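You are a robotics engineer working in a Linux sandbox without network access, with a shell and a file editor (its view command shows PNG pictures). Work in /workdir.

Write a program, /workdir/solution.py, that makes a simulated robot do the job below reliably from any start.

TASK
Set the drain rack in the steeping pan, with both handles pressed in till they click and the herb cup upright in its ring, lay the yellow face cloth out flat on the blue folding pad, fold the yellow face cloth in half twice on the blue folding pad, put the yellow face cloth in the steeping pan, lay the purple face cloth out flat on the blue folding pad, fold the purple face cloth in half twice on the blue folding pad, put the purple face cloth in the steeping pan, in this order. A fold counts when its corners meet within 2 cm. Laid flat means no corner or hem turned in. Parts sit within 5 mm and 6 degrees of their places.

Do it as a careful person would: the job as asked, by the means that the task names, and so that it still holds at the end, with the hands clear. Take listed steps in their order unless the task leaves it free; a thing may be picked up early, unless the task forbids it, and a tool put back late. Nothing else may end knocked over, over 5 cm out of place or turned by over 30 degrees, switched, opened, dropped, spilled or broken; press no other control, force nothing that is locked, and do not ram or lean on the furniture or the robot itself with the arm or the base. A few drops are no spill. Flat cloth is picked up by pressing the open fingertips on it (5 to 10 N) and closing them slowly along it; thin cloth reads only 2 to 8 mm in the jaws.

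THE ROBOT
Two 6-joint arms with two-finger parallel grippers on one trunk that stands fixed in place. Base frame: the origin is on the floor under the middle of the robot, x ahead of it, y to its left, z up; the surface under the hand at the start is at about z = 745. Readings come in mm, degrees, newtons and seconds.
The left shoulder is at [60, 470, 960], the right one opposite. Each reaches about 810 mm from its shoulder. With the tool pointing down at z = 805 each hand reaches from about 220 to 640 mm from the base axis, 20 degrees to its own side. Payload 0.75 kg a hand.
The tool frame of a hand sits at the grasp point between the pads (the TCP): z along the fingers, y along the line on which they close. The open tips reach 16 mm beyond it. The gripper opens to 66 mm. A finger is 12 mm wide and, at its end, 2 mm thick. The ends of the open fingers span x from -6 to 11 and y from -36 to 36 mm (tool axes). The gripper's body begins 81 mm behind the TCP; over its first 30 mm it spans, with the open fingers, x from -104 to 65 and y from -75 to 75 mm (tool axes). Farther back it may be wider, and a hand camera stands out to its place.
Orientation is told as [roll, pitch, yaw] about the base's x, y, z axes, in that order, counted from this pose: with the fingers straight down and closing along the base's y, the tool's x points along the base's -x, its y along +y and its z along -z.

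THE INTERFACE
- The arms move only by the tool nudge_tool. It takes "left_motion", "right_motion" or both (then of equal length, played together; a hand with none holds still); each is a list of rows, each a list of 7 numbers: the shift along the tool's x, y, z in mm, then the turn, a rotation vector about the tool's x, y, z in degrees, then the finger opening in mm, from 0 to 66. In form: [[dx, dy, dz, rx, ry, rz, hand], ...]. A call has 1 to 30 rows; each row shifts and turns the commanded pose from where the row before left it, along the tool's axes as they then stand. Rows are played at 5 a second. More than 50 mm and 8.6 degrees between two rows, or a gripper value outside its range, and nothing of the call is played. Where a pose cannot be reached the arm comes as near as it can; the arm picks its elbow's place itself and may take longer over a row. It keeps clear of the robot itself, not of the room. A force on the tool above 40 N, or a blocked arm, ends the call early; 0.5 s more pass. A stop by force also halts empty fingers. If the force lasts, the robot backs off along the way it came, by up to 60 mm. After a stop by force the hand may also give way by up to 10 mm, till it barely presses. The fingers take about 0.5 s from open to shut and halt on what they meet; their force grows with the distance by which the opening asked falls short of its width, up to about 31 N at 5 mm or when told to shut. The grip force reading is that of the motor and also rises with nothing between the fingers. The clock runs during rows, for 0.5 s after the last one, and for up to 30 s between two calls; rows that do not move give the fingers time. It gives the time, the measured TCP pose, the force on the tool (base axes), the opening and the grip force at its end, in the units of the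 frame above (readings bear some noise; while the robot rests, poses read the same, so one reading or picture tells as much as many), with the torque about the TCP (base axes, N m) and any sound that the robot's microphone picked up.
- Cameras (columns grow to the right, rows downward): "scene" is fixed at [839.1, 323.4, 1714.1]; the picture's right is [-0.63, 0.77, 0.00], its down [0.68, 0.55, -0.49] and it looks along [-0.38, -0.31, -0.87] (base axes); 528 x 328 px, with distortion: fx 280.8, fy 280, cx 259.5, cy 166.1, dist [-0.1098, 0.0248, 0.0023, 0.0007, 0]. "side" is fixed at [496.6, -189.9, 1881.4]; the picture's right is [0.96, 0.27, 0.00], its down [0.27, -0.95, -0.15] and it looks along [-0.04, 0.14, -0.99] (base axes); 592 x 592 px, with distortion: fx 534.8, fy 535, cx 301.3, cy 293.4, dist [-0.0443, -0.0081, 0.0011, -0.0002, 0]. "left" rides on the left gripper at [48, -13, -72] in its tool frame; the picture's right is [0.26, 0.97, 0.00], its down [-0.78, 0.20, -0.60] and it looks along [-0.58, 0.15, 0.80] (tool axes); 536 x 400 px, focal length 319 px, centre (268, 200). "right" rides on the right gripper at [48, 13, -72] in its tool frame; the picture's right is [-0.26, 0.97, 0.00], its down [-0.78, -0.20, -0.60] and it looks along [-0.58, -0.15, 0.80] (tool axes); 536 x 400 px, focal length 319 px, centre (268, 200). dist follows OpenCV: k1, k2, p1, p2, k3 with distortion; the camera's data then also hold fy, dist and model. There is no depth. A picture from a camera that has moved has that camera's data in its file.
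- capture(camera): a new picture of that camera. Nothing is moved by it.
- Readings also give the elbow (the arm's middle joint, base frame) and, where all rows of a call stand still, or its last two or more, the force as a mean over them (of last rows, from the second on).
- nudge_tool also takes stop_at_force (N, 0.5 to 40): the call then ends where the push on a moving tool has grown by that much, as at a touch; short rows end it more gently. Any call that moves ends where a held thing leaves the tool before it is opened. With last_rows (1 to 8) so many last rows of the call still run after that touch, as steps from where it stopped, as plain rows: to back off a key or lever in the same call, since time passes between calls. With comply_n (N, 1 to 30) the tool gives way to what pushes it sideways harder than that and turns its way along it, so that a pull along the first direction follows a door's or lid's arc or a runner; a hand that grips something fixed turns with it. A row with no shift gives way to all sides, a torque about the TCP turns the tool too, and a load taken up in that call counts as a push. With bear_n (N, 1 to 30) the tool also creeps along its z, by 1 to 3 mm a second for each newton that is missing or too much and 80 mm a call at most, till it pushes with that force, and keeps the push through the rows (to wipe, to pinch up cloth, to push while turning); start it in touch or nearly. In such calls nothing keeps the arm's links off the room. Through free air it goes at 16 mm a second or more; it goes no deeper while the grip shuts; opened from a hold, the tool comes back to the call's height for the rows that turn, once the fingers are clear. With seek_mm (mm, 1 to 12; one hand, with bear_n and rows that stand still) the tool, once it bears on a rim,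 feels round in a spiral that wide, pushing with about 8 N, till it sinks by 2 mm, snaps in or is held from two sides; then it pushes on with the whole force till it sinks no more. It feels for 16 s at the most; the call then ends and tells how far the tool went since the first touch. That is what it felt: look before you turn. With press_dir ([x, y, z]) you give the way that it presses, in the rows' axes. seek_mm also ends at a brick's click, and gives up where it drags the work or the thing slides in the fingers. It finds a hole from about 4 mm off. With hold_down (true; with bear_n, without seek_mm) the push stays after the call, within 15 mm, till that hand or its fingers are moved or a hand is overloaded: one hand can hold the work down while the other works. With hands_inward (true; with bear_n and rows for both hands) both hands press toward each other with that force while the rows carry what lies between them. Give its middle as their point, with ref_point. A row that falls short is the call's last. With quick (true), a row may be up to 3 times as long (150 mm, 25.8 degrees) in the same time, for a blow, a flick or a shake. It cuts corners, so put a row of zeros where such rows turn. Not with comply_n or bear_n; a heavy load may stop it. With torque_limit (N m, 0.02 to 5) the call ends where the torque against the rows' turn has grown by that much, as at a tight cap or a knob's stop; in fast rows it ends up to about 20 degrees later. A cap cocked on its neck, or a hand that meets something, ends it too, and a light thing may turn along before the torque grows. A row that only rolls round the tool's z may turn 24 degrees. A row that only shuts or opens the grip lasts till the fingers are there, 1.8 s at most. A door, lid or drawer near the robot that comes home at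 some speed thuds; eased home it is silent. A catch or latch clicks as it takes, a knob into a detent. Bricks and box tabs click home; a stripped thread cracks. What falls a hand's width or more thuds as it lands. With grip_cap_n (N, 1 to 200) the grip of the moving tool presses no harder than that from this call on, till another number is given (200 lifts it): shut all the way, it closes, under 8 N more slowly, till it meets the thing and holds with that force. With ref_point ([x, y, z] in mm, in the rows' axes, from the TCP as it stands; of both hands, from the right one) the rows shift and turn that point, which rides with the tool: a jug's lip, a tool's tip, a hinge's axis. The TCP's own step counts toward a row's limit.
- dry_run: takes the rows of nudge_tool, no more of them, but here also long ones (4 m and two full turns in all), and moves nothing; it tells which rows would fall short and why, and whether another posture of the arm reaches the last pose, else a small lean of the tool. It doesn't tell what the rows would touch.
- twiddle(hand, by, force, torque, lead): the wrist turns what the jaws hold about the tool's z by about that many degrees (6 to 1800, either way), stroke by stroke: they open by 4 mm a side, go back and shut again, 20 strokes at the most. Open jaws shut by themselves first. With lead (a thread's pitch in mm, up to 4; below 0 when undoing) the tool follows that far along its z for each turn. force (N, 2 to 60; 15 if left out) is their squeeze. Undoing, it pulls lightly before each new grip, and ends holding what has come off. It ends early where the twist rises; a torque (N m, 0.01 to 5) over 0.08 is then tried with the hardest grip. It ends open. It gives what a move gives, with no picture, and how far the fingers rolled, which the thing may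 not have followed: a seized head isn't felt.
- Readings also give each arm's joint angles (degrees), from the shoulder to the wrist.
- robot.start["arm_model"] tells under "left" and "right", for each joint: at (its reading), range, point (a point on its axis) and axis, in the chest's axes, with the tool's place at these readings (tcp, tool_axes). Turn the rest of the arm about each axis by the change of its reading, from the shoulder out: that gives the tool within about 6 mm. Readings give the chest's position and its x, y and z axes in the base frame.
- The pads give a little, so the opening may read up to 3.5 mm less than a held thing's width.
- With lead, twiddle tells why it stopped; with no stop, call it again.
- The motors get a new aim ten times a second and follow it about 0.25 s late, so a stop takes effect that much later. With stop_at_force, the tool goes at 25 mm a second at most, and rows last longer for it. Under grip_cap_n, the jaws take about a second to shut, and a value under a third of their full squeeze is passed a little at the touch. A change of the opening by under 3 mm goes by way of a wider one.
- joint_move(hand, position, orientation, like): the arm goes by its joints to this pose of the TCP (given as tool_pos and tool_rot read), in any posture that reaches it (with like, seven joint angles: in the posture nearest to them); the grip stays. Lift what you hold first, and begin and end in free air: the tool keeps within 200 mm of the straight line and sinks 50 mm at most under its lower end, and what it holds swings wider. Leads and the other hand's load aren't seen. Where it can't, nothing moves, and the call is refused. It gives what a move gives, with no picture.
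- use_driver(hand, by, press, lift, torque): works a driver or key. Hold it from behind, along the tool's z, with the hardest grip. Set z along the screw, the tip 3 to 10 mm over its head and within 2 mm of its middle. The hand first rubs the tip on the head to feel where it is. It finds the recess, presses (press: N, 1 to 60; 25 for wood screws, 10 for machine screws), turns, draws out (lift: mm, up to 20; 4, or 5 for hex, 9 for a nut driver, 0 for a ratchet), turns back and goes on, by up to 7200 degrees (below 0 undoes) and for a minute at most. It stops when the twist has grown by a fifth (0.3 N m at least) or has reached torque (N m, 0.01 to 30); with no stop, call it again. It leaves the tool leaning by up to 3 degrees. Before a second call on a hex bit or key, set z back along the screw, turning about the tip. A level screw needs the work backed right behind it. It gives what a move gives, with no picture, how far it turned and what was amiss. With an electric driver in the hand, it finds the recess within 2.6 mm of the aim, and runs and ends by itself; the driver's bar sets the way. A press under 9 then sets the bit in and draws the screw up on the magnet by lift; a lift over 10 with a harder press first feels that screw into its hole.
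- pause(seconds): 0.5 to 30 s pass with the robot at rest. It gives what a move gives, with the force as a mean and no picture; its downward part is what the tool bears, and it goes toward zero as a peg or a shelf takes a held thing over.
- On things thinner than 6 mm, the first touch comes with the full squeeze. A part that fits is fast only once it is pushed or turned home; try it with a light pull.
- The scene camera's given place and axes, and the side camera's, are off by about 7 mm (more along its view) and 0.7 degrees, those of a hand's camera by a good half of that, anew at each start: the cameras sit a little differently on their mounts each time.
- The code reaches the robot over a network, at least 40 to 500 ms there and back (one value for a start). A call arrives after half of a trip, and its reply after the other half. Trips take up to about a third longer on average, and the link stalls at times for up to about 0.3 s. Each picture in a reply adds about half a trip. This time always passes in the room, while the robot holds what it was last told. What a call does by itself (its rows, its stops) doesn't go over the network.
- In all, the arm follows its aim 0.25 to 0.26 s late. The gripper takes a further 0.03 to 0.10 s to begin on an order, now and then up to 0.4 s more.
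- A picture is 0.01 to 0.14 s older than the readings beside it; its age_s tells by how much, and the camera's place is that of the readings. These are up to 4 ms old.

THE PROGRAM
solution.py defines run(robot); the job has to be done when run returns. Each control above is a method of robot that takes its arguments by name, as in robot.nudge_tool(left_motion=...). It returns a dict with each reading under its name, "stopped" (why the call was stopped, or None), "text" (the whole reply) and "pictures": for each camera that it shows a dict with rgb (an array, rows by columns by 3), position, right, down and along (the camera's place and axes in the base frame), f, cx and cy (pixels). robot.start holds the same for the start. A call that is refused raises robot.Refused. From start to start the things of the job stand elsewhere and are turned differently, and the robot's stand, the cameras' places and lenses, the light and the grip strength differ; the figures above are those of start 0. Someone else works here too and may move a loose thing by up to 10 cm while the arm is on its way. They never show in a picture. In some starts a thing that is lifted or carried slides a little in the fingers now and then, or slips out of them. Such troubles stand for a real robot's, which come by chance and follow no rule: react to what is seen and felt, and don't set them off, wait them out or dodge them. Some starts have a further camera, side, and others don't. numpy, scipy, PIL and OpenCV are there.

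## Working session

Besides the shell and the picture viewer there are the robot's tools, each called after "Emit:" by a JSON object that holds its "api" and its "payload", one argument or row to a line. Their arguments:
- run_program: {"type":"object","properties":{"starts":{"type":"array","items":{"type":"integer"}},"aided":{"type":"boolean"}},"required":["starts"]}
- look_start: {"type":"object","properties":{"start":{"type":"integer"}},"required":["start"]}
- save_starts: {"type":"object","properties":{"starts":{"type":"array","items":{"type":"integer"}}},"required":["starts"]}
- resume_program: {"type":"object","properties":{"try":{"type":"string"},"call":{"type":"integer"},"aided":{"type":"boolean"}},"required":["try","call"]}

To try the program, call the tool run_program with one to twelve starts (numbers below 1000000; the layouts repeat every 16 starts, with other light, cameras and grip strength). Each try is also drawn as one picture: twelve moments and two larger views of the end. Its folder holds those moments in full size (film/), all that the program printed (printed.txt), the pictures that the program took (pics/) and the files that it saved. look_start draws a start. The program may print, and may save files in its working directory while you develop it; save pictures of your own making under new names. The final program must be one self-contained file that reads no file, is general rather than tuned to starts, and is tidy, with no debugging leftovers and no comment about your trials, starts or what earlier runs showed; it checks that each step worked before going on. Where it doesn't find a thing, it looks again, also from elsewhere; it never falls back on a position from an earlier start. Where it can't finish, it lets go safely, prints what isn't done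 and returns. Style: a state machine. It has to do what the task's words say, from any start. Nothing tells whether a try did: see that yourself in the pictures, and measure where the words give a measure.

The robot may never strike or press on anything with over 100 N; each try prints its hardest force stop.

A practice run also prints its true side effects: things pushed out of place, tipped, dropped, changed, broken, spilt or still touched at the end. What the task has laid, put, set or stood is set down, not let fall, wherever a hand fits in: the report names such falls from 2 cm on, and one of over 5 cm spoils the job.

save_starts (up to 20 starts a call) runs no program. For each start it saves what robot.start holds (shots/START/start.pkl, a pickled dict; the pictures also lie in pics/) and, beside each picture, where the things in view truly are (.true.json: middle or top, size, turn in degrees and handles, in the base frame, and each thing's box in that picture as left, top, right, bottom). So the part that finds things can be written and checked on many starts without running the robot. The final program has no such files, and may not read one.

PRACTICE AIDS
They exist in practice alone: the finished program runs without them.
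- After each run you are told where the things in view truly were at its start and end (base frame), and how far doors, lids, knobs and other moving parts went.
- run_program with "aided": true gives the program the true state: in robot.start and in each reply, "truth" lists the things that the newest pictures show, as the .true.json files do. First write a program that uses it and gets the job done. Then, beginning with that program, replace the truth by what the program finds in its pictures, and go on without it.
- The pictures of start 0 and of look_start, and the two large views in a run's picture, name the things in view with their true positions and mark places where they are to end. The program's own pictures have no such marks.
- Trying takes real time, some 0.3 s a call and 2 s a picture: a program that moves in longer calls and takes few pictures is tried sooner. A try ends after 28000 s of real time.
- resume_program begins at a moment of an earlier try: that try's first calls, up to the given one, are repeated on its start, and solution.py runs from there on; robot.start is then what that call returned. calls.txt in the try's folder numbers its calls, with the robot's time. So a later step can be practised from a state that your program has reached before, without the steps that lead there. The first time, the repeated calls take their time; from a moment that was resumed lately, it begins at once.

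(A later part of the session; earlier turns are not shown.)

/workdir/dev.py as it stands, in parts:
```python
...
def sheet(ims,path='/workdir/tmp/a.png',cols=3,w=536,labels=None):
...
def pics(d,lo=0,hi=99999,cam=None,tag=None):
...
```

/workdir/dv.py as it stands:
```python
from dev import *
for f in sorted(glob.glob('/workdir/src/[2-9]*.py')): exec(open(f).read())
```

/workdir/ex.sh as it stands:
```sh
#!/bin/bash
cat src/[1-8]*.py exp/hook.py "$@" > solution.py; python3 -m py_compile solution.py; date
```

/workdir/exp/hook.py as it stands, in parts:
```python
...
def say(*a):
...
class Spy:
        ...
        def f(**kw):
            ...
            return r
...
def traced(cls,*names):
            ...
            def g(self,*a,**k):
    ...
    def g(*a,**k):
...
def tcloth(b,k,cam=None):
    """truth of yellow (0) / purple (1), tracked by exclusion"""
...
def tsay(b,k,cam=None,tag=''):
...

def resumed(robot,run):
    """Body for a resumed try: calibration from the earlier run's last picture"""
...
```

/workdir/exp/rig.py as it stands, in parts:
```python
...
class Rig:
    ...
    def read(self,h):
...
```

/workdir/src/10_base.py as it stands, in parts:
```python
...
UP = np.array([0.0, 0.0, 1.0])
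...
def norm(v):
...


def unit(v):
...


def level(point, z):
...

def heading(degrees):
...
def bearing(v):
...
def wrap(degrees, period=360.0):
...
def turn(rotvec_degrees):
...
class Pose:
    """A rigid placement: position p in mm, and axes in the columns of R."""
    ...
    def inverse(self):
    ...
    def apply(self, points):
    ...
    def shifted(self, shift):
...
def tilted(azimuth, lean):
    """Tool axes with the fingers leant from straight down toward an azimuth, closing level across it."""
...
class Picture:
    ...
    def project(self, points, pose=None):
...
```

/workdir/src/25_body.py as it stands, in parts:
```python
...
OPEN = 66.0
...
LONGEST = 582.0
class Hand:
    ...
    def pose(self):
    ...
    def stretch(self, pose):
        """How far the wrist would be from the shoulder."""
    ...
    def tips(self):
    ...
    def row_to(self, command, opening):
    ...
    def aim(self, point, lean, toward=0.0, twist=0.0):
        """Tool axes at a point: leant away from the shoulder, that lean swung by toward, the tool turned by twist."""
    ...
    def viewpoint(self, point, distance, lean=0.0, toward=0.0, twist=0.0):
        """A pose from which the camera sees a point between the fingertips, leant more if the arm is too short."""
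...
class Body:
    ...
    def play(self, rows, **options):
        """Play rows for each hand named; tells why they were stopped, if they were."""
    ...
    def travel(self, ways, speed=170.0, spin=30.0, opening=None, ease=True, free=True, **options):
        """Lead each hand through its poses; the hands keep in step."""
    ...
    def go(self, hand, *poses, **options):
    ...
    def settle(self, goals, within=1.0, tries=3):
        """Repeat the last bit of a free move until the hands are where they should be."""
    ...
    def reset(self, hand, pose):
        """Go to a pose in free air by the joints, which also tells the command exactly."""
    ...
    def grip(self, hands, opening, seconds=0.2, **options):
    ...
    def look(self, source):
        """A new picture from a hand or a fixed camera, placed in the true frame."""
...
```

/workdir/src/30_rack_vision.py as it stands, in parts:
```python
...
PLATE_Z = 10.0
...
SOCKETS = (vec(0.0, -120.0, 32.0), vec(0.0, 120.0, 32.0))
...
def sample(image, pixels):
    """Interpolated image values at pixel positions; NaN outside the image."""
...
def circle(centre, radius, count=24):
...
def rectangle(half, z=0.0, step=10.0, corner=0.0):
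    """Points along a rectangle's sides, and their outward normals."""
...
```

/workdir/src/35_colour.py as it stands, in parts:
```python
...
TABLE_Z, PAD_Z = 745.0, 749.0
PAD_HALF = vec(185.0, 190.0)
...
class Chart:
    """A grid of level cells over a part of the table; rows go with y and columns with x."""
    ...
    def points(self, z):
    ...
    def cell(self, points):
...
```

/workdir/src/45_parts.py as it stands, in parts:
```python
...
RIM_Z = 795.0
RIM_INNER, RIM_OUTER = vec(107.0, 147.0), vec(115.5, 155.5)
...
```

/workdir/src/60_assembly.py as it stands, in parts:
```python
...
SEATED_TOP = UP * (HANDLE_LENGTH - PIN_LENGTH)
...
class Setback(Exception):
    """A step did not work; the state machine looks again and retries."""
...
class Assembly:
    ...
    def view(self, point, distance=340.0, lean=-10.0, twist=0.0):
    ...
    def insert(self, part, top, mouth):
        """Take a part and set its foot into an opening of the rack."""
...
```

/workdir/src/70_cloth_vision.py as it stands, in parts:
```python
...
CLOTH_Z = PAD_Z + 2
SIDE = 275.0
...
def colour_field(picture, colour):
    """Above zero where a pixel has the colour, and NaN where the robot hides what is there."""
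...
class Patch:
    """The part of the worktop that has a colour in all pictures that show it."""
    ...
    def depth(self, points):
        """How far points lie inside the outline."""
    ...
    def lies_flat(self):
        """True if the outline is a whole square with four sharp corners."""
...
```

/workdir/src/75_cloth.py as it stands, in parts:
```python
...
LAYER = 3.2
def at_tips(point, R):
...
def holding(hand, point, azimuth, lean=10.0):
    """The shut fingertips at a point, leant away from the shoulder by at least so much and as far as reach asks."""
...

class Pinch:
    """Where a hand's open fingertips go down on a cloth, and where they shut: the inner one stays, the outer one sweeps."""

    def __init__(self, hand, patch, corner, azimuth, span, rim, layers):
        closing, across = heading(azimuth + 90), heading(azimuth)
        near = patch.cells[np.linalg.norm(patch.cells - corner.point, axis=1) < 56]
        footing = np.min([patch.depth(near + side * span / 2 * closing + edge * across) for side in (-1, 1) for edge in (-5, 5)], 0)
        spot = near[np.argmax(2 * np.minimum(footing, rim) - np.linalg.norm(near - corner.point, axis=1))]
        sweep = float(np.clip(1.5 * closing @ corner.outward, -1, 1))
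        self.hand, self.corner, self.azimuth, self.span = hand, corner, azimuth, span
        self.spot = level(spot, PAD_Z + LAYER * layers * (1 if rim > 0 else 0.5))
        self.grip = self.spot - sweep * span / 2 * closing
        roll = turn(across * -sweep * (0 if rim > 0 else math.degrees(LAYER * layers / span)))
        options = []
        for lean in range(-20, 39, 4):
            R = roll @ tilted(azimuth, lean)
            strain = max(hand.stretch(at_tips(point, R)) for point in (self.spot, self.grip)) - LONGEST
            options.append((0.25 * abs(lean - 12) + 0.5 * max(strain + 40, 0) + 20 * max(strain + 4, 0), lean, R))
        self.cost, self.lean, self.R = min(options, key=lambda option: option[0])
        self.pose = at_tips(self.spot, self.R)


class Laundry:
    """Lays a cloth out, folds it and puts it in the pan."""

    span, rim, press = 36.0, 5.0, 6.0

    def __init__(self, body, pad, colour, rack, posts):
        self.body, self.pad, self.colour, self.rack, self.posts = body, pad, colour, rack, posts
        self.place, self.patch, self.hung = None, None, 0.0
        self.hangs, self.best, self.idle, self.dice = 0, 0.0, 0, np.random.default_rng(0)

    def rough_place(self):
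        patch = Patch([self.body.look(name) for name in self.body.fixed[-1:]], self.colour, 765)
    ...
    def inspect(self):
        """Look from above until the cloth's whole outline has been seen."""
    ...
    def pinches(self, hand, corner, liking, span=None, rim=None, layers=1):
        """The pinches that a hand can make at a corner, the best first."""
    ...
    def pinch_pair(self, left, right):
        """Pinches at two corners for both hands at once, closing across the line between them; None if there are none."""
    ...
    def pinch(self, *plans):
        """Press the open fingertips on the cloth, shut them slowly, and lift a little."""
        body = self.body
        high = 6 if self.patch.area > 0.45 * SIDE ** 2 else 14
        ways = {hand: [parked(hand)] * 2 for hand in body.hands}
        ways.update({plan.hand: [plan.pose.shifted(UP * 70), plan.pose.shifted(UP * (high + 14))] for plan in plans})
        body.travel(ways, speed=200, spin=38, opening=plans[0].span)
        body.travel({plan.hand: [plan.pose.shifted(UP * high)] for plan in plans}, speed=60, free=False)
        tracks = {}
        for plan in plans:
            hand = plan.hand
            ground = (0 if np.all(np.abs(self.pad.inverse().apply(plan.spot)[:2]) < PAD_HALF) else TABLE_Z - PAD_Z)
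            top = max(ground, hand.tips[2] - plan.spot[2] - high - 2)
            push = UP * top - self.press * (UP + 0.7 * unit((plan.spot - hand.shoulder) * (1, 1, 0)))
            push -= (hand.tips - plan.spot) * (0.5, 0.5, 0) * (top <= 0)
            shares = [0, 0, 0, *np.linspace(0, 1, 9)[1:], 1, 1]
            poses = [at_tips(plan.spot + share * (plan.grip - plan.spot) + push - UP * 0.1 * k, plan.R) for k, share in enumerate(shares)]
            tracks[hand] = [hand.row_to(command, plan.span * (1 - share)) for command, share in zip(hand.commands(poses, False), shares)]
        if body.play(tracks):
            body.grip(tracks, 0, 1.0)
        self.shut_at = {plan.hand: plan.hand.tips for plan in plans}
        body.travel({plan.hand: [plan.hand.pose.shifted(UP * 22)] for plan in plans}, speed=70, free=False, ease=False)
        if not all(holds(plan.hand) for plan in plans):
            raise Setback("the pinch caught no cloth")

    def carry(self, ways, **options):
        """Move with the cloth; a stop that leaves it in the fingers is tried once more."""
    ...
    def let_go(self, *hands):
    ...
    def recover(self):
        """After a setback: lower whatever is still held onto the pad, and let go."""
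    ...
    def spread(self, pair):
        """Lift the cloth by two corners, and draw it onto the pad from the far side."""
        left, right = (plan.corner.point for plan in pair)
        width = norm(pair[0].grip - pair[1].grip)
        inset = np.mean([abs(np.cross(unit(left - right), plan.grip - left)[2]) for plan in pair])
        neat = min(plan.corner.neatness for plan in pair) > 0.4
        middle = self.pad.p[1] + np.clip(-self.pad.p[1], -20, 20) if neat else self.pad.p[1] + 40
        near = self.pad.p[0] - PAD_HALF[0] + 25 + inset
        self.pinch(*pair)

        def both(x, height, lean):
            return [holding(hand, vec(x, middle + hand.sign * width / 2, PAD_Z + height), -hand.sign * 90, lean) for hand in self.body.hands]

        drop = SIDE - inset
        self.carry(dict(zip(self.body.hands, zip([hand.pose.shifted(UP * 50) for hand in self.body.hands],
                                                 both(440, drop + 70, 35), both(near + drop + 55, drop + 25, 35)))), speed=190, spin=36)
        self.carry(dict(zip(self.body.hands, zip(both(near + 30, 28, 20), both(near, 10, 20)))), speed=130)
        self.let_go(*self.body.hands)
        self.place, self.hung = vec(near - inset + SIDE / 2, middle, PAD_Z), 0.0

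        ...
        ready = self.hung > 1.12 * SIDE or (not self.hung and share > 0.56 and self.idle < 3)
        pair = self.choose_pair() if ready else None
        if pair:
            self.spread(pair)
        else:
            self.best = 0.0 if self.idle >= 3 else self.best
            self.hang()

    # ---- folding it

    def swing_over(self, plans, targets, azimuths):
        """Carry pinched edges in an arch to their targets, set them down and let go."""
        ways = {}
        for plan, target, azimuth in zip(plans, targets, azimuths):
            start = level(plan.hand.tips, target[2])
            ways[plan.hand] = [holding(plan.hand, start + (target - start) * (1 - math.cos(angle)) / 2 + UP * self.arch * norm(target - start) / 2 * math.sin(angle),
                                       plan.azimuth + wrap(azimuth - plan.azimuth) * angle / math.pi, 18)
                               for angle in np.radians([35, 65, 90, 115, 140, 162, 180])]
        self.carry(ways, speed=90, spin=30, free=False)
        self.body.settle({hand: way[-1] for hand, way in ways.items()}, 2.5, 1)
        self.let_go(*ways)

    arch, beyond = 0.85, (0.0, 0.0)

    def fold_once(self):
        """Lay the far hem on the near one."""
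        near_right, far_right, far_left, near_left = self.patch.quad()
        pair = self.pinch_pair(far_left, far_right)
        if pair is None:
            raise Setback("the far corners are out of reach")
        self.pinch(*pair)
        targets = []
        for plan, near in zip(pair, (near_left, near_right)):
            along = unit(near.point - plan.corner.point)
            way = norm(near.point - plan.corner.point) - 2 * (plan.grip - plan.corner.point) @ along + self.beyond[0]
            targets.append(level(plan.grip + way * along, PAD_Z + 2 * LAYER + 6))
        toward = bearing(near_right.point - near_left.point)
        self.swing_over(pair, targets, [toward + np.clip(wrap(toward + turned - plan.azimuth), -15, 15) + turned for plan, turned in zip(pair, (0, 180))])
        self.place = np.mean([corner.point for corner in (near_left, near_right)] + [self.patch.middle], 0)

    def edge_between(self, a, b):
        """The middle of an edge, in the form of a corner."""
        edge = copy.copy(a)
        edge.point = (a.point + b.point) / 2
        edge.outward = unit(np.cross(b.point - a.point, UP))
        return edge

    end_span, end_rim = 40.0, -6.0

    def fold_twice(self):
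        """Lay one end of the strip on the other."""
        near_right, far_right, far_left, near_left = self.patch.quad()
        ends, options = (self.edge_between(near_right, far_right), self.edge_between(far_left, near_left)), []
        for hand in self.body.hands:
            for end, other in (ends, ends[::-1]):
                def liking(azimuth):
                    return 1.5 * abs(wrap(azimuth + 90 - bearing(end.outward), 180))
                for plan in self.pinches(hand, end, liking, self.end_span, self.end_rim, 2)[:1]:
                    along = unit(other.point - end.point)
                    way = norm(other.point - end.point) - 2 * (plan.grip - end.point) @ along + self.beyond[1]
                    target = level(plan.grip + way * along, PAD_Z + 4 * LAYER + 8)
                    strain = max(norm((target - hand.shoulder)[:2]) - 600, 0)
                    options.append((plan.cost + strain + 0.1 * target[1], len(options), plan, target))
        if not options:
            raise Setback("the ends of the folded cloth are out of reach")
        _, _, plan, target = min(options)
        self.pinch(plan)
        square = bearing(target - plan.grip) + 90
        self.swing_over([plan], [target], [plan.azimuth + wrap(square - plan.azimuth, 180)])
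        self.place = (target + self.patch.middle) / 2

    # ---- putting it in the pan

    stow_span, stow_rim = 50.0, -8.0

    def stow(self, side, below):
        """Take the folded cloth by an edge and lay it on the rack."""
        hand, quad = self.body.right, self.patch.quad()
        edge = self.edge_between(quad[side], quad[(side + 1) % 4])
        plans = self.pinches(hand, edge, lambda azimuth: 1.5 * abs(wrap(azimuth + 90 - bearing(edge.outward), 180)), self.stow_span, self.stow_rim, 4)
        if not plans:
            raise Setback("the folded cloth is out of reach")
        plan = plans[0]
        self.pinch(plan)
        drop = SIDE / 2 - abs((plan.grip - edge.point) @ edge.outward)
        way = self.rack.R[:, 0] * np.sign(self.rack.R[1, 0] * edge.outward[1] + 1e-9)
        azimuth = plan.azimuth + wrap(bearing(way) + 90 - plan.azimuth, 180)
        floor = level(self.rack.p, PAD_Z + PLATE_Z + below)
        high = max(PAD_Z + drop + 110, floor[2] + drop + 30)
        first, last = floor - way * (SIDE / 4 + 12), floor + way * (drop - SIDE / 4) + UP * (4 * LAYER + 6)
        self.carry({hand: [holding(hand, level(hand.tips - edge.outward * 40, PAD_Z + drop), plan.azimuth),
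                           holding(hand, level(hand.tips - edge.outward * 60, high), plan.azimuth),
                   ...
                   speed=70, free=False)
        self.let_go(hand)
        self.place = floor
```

View /workdir/tmp/a.png

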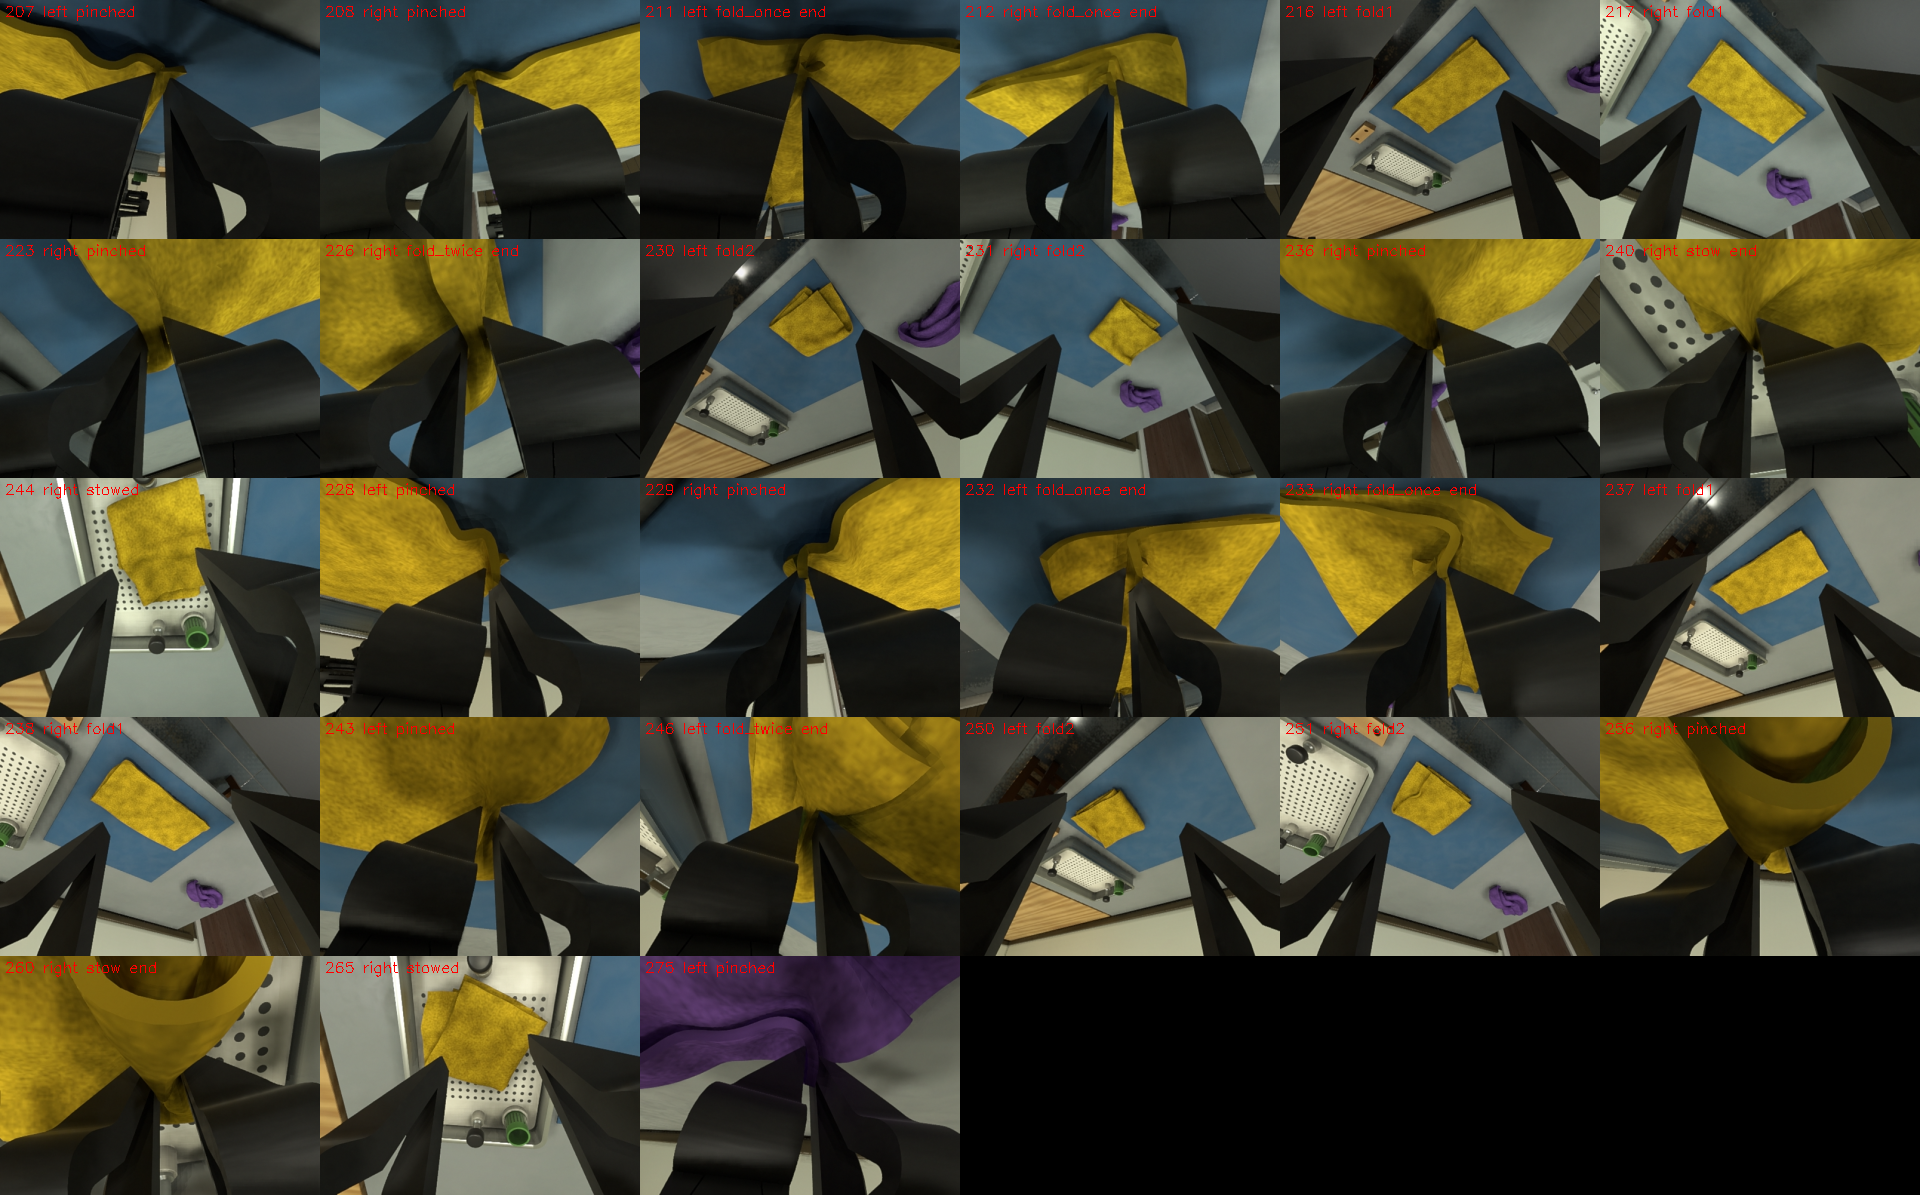

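```bash
cd /workdir; cat > tmp/s3.py <<'E'
from dv import *
import re,sys
sys.path.insert(0,'/workdir/tmp')
def top(P,colour,spots,half=215,label=''):
    patch=Patch(P,colour)
    if not patch.found: return np.zeros((431,431,3),np.uint8)
    ch=Chart(patch.middle,half,1.0); im=None
    for p in P:
        v=ch.view(p,CLOTH_Z); v[sample(np.isnan(colour_field(p,colour)),p.project(ch.points(CLOTH_Z)))>0.2]=np.nan
        im=v if im is None else np.where(np.isnan(im),v,im)
    im=np.clip(np.nan_to_num(im)*(1.15 if colour=='yellow' else 1.6),0,255).astype(np.uint8)
    for s,az,span,ok in spots:
        c=heading(az+90)[:2]*span/2; cv2.line(im,tuple(ch.cell(s-c).astype(int)),tuple(ch.cell(s+c).astype(int)),(255,255,255) if ok else (255,0,0),4)
    T=[t for t in P[-1].e['truth'] or [] if t['name']=='face cloth']
    if T:
        t=min(T,key=lambda t:norm(np.array(t['centre'])-patch.middle))
        for c in t['own_corners']: cv2.circle(im,tuple(ch.cell(np.array(c)).astype(int)),6,(0,255,255) if c[2]>754 else (0,140,0),-1)
    return np.ascontiguousarray(im.transpose(1,0,2)[::-1,::-1])
def states(run,s):
    d=f'{run}_start{s}'; L=open(f'runs/{d}/dev.log').read().split('ASSEMBLED')[-1].split('\n'); S=[]; 
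    for l in L:
        if l.startswith('=='): colour=l.split()[2]; m=re.search(r'span (\d+)',l); span=int(m[1]) if m else 44
        m=re.match(r'I \[(\d+)\] (\S+) area (\d+)',l)
        if m: S.append(dict(n=int(m[1]),tag=m[2],area=m[3],colour=colour,spots=[],d=d,s=s))
        m=re.match(r'  P \w corner .*? spot (\[.*?\]) az (\S+) .* jaw (\S+)',l)
        if m and S: S[-1]['spots'].append((np.array(eval(m[1])),int(m[2]),span,float(m[3])>0.7))
    return S
def pictures(st):
    return [p for p in pics(st['d'],st['n']-9,st['n'],('left','right')) if p.tag==st['tag']]
if __name__=='__main__':
    ims=[];lab=[]; cols=10
    for s in map(int,sys.argv[2].split(',')):
        S=[x for x in states(sys.argv[1],s) if len(sys.argv)<4 or x['colour']==sys.argv[3]][:cols]
        for st in S: ims.append(top(pictures(st),st['colour'],st['spots'])); lab.append(f"{s}:{st['n']} {st['area']}")
        while len(ims)%cols: ims.append(np.zeros((431,431,3),np.uint8)); lab.append('')
    sheet(ims,cols=cols,w=198,labels=lab)
E
timeout 300 ./py tmp/s3.py 013 0,2,3,4,5,7,8,9,11 yellow
```

```text
(no output)
```

View /workdir/tmp/a.png

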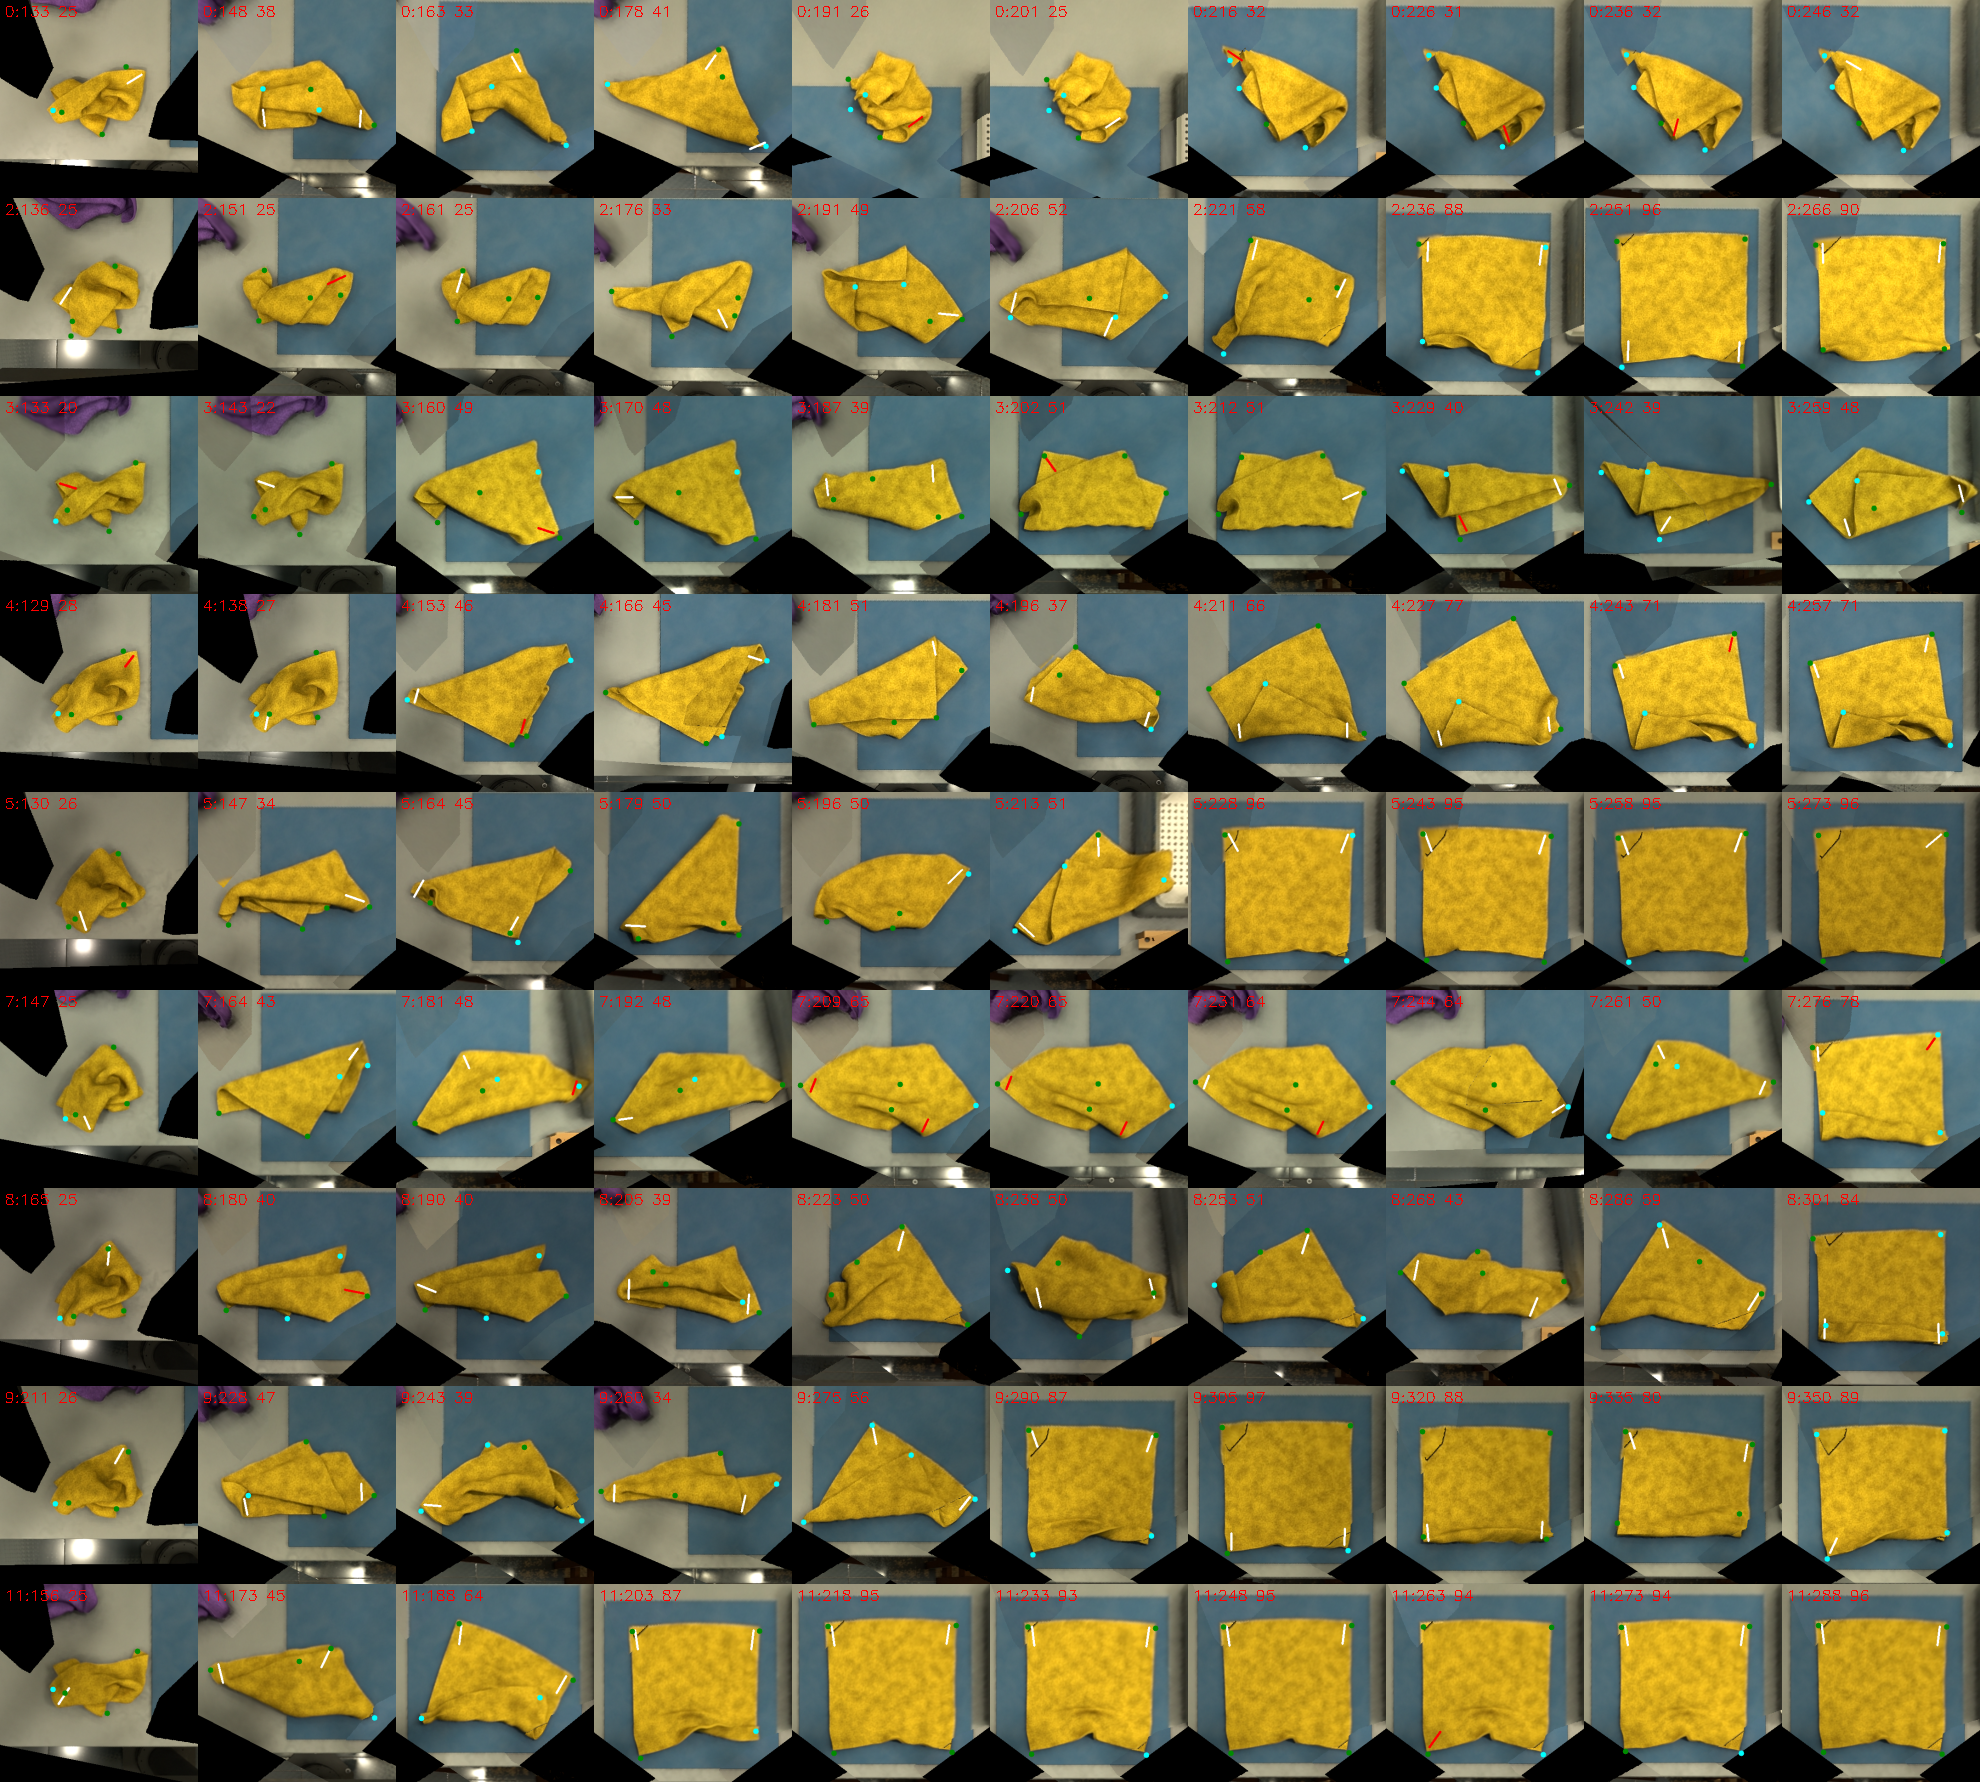

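```bash
cd /workdir
python3 - <<'E'
p='src/75_cloth.py'; s=open(p).read()
a=s.index('class Pinch:'); b=s.index('class Laundry:')
s=s[:a]+'''class Pinch:
    """Where a hand's open fingertips go down on a cloth, and how long a tab they take up."""

    def __init__(self, hand, patch, corner, azimuth, span, rim, layers):
        closing, across = heading(azimuth + 90), heading(azimuth)
        near = patch.cells[np.linalg.norm(patch.cells - corner.point, axis=1) < 60]
        footing = np.min([patch.depth(near + side * span / 2 * closing + edge * across) for side in (-1, 1) for edge in (-5, 5)], 0)
        spot = near[np.argmax(2 * np.minimum(footing, rim) - np.linalg.norm(near - corner.point, axis=1))]
        self.hand, self.corner, self.azimuth, self.span = hand, corner, azimuth, span
        self.spot = level(spot, PAD_Z + LAYER * layers * (1 if rim > 0 else 0.5))
        self.tab = abs((spot - corner.point) @ closing) + span / 2
        roll = turn(across * -np.sign(closing @ corner.outward) * (0 if rim > 0 else math.degrees(LAYER * layers / span)))
        options = []
        for lean in range(-20, 39, 4):
            R = roll @ tilted(azimuth, lean)
            strain = hand.stretch(at_tips(self.spot, R)) - LONGEST
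            options.append((0.25 * abs(lean - 12) + 0.5 * max(strain + 40, 0) + 20 * max(strain + 4, 0), lean, R))
        self.cost, self.lean, self.R = min(options, key=lambda option: option[0])
        self.pose = at_tips(self.spot, self.R)


'''+s[b:]
a=s.index('        tracks = {}\n        for plan in plans:'); b=s.index('        self.shut_at =')
s=s[:a]+'''        aims, downs = {}, {}
        for plan in plans:
            hand = plan.hand
            ground = 0 if np.all(np.abs(self.pad.inverse().apply(plan.spot)[:2]) < PAD_HALF) else TABLE_Z - PAD_Z
            top = max(ground, hand.tips[2] - plan.spot[2] - high - 3)
            downs[hand] = -UP - 0.7 * unit((plan.spot - hand.shoulder) * (1, 1, 0))
            aims[hand] = plan.pose.shifted(UP * top + self.press * downs[hand] - (hand.tips - plan.spot) * (0.5, 0.5, 0) * (top <= 0))
        for _ in range(3):
            body.travel({hand: [aim] for hand, aim in aims.items()}, speed=40, free=False, ease=False)
            lacks = {hand: self.press - (hand.pose.p[2] - aim.p[2]) for hand, aim in aims.items()}
            aims = {hand: aims[hand].shifted(lack * downs[hand]) for hand, lack in lacks.items() if lack > 2.5}
            if not aims:
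                break
        self.pressed = {plan.hand: (plan.hand.tips - plan.spot, plan.hand.force) for plan in plans}
        hands = [plan.hand for plan in plans]
        widths = [*np.linspace(plans[0].span, 0, round(plans[0].span / 5.5) + 1)[1:], 0, 0]
        if body.play({hand: [hand.row_to(hand.command.shifted(-0.1 * UP), width) for width in widths] for hand in hands}):
            body.grip(hands, 0, 1.0)
'''+s[b:]
s=s.replace("span, rim, press = 36.0, 5.0, 6.0","span, rim, press = 44.0, 5.0, 6.0")
a=s.index('    # ---- folding it')
s=s[:a]+'''    # ---- folding it

    arch, beyond, drop_high, aside = 0.85, (0.0, 0.0), (12.0, 22.0), 0.0

    def swing_over(self, plans, targets, azimuths):
        """Carry pinched edges in an arch to their targets, set them down and let go."""
        ways = {}
        for plan, target, azimuth in zip(plans, targets, azimuths):
            start = level(plan.hand.tips, target[2])
            ways[plan.hand] = [holding(plan.hand, start + (target - start) * (1 - math.cos(angle)) / 2 + UP * self.arch * norm(target - start) / 2 * math.sin(angle),
                                       plan.azimuth + wrap(azimuth - plan.azimuth) * angle / math.pi, 18)
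                               for angle in np.radians([35, 65, 90, 115, 140, 162, 180])]
        self.carry(ways, speed=90, spin=30, free=False)
        self.body.settle({hand: way[-1] for hand, way in ways.items()}, 2.5, 1)
        self.let_go(*ways)

    def fold_once(self):
        """Lay the far hem on the near one."""
        near_right, far_right, far_left, near_left = self.patch.quad()
        pair = self.pinch_pair(far_left, far_right)
        if pair is None:
            raise Setback("the far corners are out of reach")
        self.pinch(*pair)
        targets, across = [], unit(near_left.point - near_right.point)
        for plan, near in zip(pair, (near_left, near_right)):
            along = unit(near.point - plan.corner.point)
            way = norm(near.point - plan.corner.point) - 2 * plan.tab + self.beyond[0]
            targets.append(level(self.shut_at[plan.hand] + way * along + self.aside * across, PAD_Z + self.drop_high[0]))
        toward = bearing(-across)
        self.swing_over(pair, targets, [toward + np.clip(wrap(toward + turned - plan.azimuth), -15, 15) + turned for plan, turned in zip(pair, (0, 180))])
        self.place = np.mean([corner.point for corner in (near_left, near_right)] + [self.patch.middle], 0)

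    def edge_between(self, a, b, share=0.5):
        """A point on an edge, in the form of a corner."""
        edge = copy.copy(a)
        edge.point = a.point + share * (b.point - a.point)
        edge.outward = unit(np.cross(b.point - a.point, UP))
        return edge

    end_span, end_rim, end_share, only = 46.0, 5.0, 0.5, None

    def fold_twice(self):
        """Lay one end of the strip on the other."""
        near_right, far_right, far_left, near_left = self.patch.quad()
        ends, options = (self.edge_between(near_right, far_right, self.end_share), self.edge_between(far_left, near_left, 1 - self.end_share)), []
        for hand in self.body.hands:
            for end, other in (ends, ends[::-1]):
                if self.only and self.only != (hand.side, 'left' if end is ends[1] else 'right'):
                    continue
                def liking(azimuth):
                    return 1.5 * abs(wrap(azimuth + 90 - bearing(end.outward), 180))
                for plan in self.pinches(hand, end, liking, self.end_span, self.end_rim, 2)[:1]:
                    way = unit(other.point - end.point) * (norm(other.point - end.point) - 2 * plan.tab + self.beyond[1])
                    strain = max(norm((plan.spot + way - hand.shoulder)[:2]) - 600, 0)
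                    options.append((plan.cost + strain + 0.1 * way[1], len(options), plan, way))
        if not options:
            raise Setback("the ends of the folded cloth are out of reach")
        _, _, plan, way = min(options)
        self.pinch(plan)
        target = level(self.shut_at[plan.hand] + way, PAD_Z + self.drop_high[1])
        self.swing_over([plan], [target], [plan.azimuth + wrap(bearing(way) + 90 - plan.azimuth, 180)])
        self.place = (target + self.patch.middle) / 2

    # ---- putting it in the pan

    stow_span, stow_rim, stow_share, stow_high = 64.0, 5.0, 0.5, 25.0

    def stow(self, side, below):
        """Take the folded cloth by an edge and lay it on the rack."""
        hand, quad = self.body.right, self.patch.quad()
        edge = self.edge_between(quad[side], quad[(side + 1) % 4], self.stow_share)
        plans = self.pinches(hand, edge, lambda azimuth: 1.5 * abs(wrap(azimuth + 90 - bearing(edge.outward), 180)), self.stow_span, self.stow_rim, 4)
        if not plans:
            raise Setback("the folded cloth is out of reach")
        plan = plans[0]
        self.pinch(plan)
        drop = SIDE / 2 - plan.tab + 10
        azimuth = min((bearing(self.rack.R[:, 0]) + 90 * k for k in range(4)), key=lambda way: abs(wrap(way - plan.azimuth)))
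        way = turn(UP * (azimuth - plan.azimuth)) @ edge.outward
        floor = level(self.rack.p, PAD_Z + PLATE_Z + below)
        high = PAD_Z + drop + 125
        first, last = floor - way * (SIDE / 4), floor + way * (SIDE / 4 - plan.tab / 2) + UP * self.stow_high
        self.carry({hand: [holding(hand, level(hand.tips - edge.outward * 25, PAD_Z + drop), plan.azimuth),
                           holding(hand, level(hand.tips - edge.outward * 35, high), plan.azimuth),
                           holding(hand, level(first, high), azimuth, 0), holding(hand, first + UP * (drop + 15), azimuth, 0)]}, speed=110)
        self.carry({hand: [holding(hand, first + (last - first) * (0.6, 0.6, 0) + UP * 0.7 * drop, azimuth, 0), holding(hand, last, azimuth, 0)]},
                   speed=70, free=False)
        self.let_go(hand)
        self.place = floor
'''
s=s.replace("width = norm(pair[0].grip - pair[1].grip)","width = norm(pair[0].spot - pair[1].spot)").replace("inset = np.mean([abs(np.cross(unit(left - right), plan.grip - left)[2]) for plan in pair])","inset = np.mean([plan.tab for plan in pair])")
open(p,'w').write(s)
E
cat > exp/ch.py <<'E'
import traceback
traced(Laundry,'hang','spread','fold_once','fold_twice','stow','recover')
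K={'yellow':0,'purple':1}
_pinch=Laundry.pinch
def pinch2(self,*plans):
    b=self.body; self.pressed={}
    try: _pinch(self,*plans)
    finally:
        for p in plans:
            h=p.hand
            if h in self.pressed: say('  P',h.side[0],'corner',p.corner.point[:2].astype(int),int(p.corner.angle),'spot',p.spot[:2].astype(int),'az',int(p.azimuth),'rel',int(wrap(p.azimuth+90-bearing(p.corner.outward),180)),'lean',p.lean,'off',self.pressed[h][0],'F',self.pressed[h][1].round(),'shut',self.shut_at[h]-p.spot,'tab',int(p.tab),'jaw',h.opening)
            b.look(h,'pinched')
        tsay(b,K[self.colour],None,'pinched')
Laundry.pinch=pinch2
_lg=Laundry.let_go
def lg2(self,*hands):
    b=self.body
    if b.tag in('fold_once','fold_twice','stow','spread'):
        for h in hands: b.look(h,b.tag+' end'); say('  E',h.side[0],h.tips,'err',h.pose.p-h.goal.p,h.opening)
        tsay(b,K[self.colour],None,'held')
    _lg(self,*hands)
Laundry.let_go=lg2
def spread_of(c):
    D=np.linalg.norm(c[:,None,:2]-c[None,:,:2],axis=2); return int(D.max())
def insp(W,tag):
    b=W.body; b.tag=tag; p=W.inspect(); b.tag=''; q=p.quad()
    say(f'I [{b.robot.n}]',tag,'area',int(100*p.area/SIDE**2),'flat',p.lies_flat(),'unseen',len(p.unseen),q and [c.point[:2].astype(int).tolist() for c in q],q and [int(10*c.neatness) for c in q]); c=tsay(b,K[W.colour])
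    if tag=='fold2' and c is not None: say('  SPREAD',spread_of(c))
    return p
def attempt(W,f,*a):
    try: f(*a); return True
    except Setback as e: W.recover(); return False
def stowed(W,A=None):
    b=W.body; h=b.right; b.tag='stowed'; b.go(h,h.viewpoint(W.rack.p,330,-15),speed=200,spin=36,opening=OPEN); b.look(h); c=tsay(b,K[W.colour],None,'stowed'); b.tag=''; say('  SPREAD',spread_of(c))
    b.home[K[W.colour]]=np.array(tcloth(b,K[W.colour])['centre'])
def bench(robot,run,colour='yellow'):
    b=resumed(robot,run); b.tag=''
    for h in b.hands: b.reset(h,h.pose)
    b.look('side'); T=b.robot.truth; g=lambda n:[t for t in T+b.robot.start['truth'] if t['name']==n][0]
    pad=Pose(g('blue folding pad')['top'],np.eye(3)); r=g('drain rack'); rack=Pose(level(r['centre'],PAD_Z),turn(UP*r['yaw']))
    posts=[(*rack.apply(s+SEATED_TOP),14) for s in SOCKETS]+[(*level(g('herb cup')['centre'],817),18)]+[(*p,5) for p in rack.apply(rectangle(RIM_INNER+4,RIM_Z-PAD_Z,8)[0])]
    return b,Laundry(b,pad,colour,rack,posts)
def variant():
    import fcntl
    with open('/workdir/tmp/queue','r+') as f:
        fcntl.flock(f,fcntl.LOCK_EX); L=f.read().split('\n'); f.seek(0); f.truncate(); f.write('\n'.join(L[1:]))
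    say('ASSEMBLED 0'); say('== cloth yellow',L[0],time.strftime('%H:%M:%S')); return eval('dict('+L[0]+')')
E
cat > exp/b1.py <<'E'
def run(robot):
    try:
        v=variant(); b,W=bench(robot,'013'); W.__dict__.update(v)
        insp(W,'fold1'); attempt(W,W.fold_twice); insp(W,'fold2'); attempt(W,W.stow,v.get('side',3),0); stowed(W); say(time.strftime('%H:%M:%S'))
    except Exception: say(traceback.format_exc()[-700:])
E
cat > tmp/queue <<'E'
only=('right','right'),end_span=46,end_rim=5,stow_span=64,stow_rim=5
only=('right','left'),end_span=50,end_rim=-8,stow_span=60,stow_rim=-10
E
timeout 500 ./py tmp/f1.py 2>&1 | grep -v "stow[012]" | cut -c1-150 | head -8; ./ex.sh exp/ch.py exp/b1.py; grep -n "^21[5-9]\|^ *21[5-9]" runs/013_start1/calls.txt | cut -c1-100
```

```text
(495, 5) crumple 3+33s cpu0.6 0 l[298, 412]az68l12 {'gap': (190, 12), 'margin': (-5, 12), 'clear': (-7, 7)}
(495, 5) purple 2+31s cpu0.5 1 l[594, 380]az-71l12 {'gap': (181, 12), 'margin': (-5, 13), 'clear': (-7, 7)}
(495, 5) kite 4+24s cpu0.5 0 l[456, 248]az-99l12 r[422, -30]az73l12 {'gap': (100, 2), 'margin': (-5, 11), 'clear': (-7, 7)}
(495, 5) flap 3+24s cpu0.5 0 l[544, 58]az-78l36 r[426, -152]az58l12 {'gap': (68, 10), 'margin': (2, 10), 'clear': (-7, 7)}
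(495, 5) square 3+24s cpu0.5 0 l[350, 116]az-83l12 r[374, -136]az98l12 {'gap': (72, 2), 'margin': (1, 10), 'clear': (-4, 7)}
(495, 5) fold1 3+21s cpu0.5 0 l[582, 120]az-71l36 r[584, -122]az71l36 {'gap': (70, 9), 'margin': (6, 9), 'clear': (-7, 7)}
(495, 5) fold2 3+20s cpu0.4 0 l[404, 110]az-4l12 {'gap': (74, 1), 'margin': (12, 11), 'clear': (-1, 7)}
(495, 5) stow3 4+28s cpu0.4 0 r[372, -70]az85l12 {'gap': (115, 1), 'margin': (19, 6), 'clear': (5, 7)}
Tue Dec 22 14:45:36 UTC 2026
215:215 369.8 s nudge_tool
216:216 370.0 s capture
217:217 370.3 s capture
218:218 373.8 s nudge_tool
219:219 375.1 s nudge_tool
```

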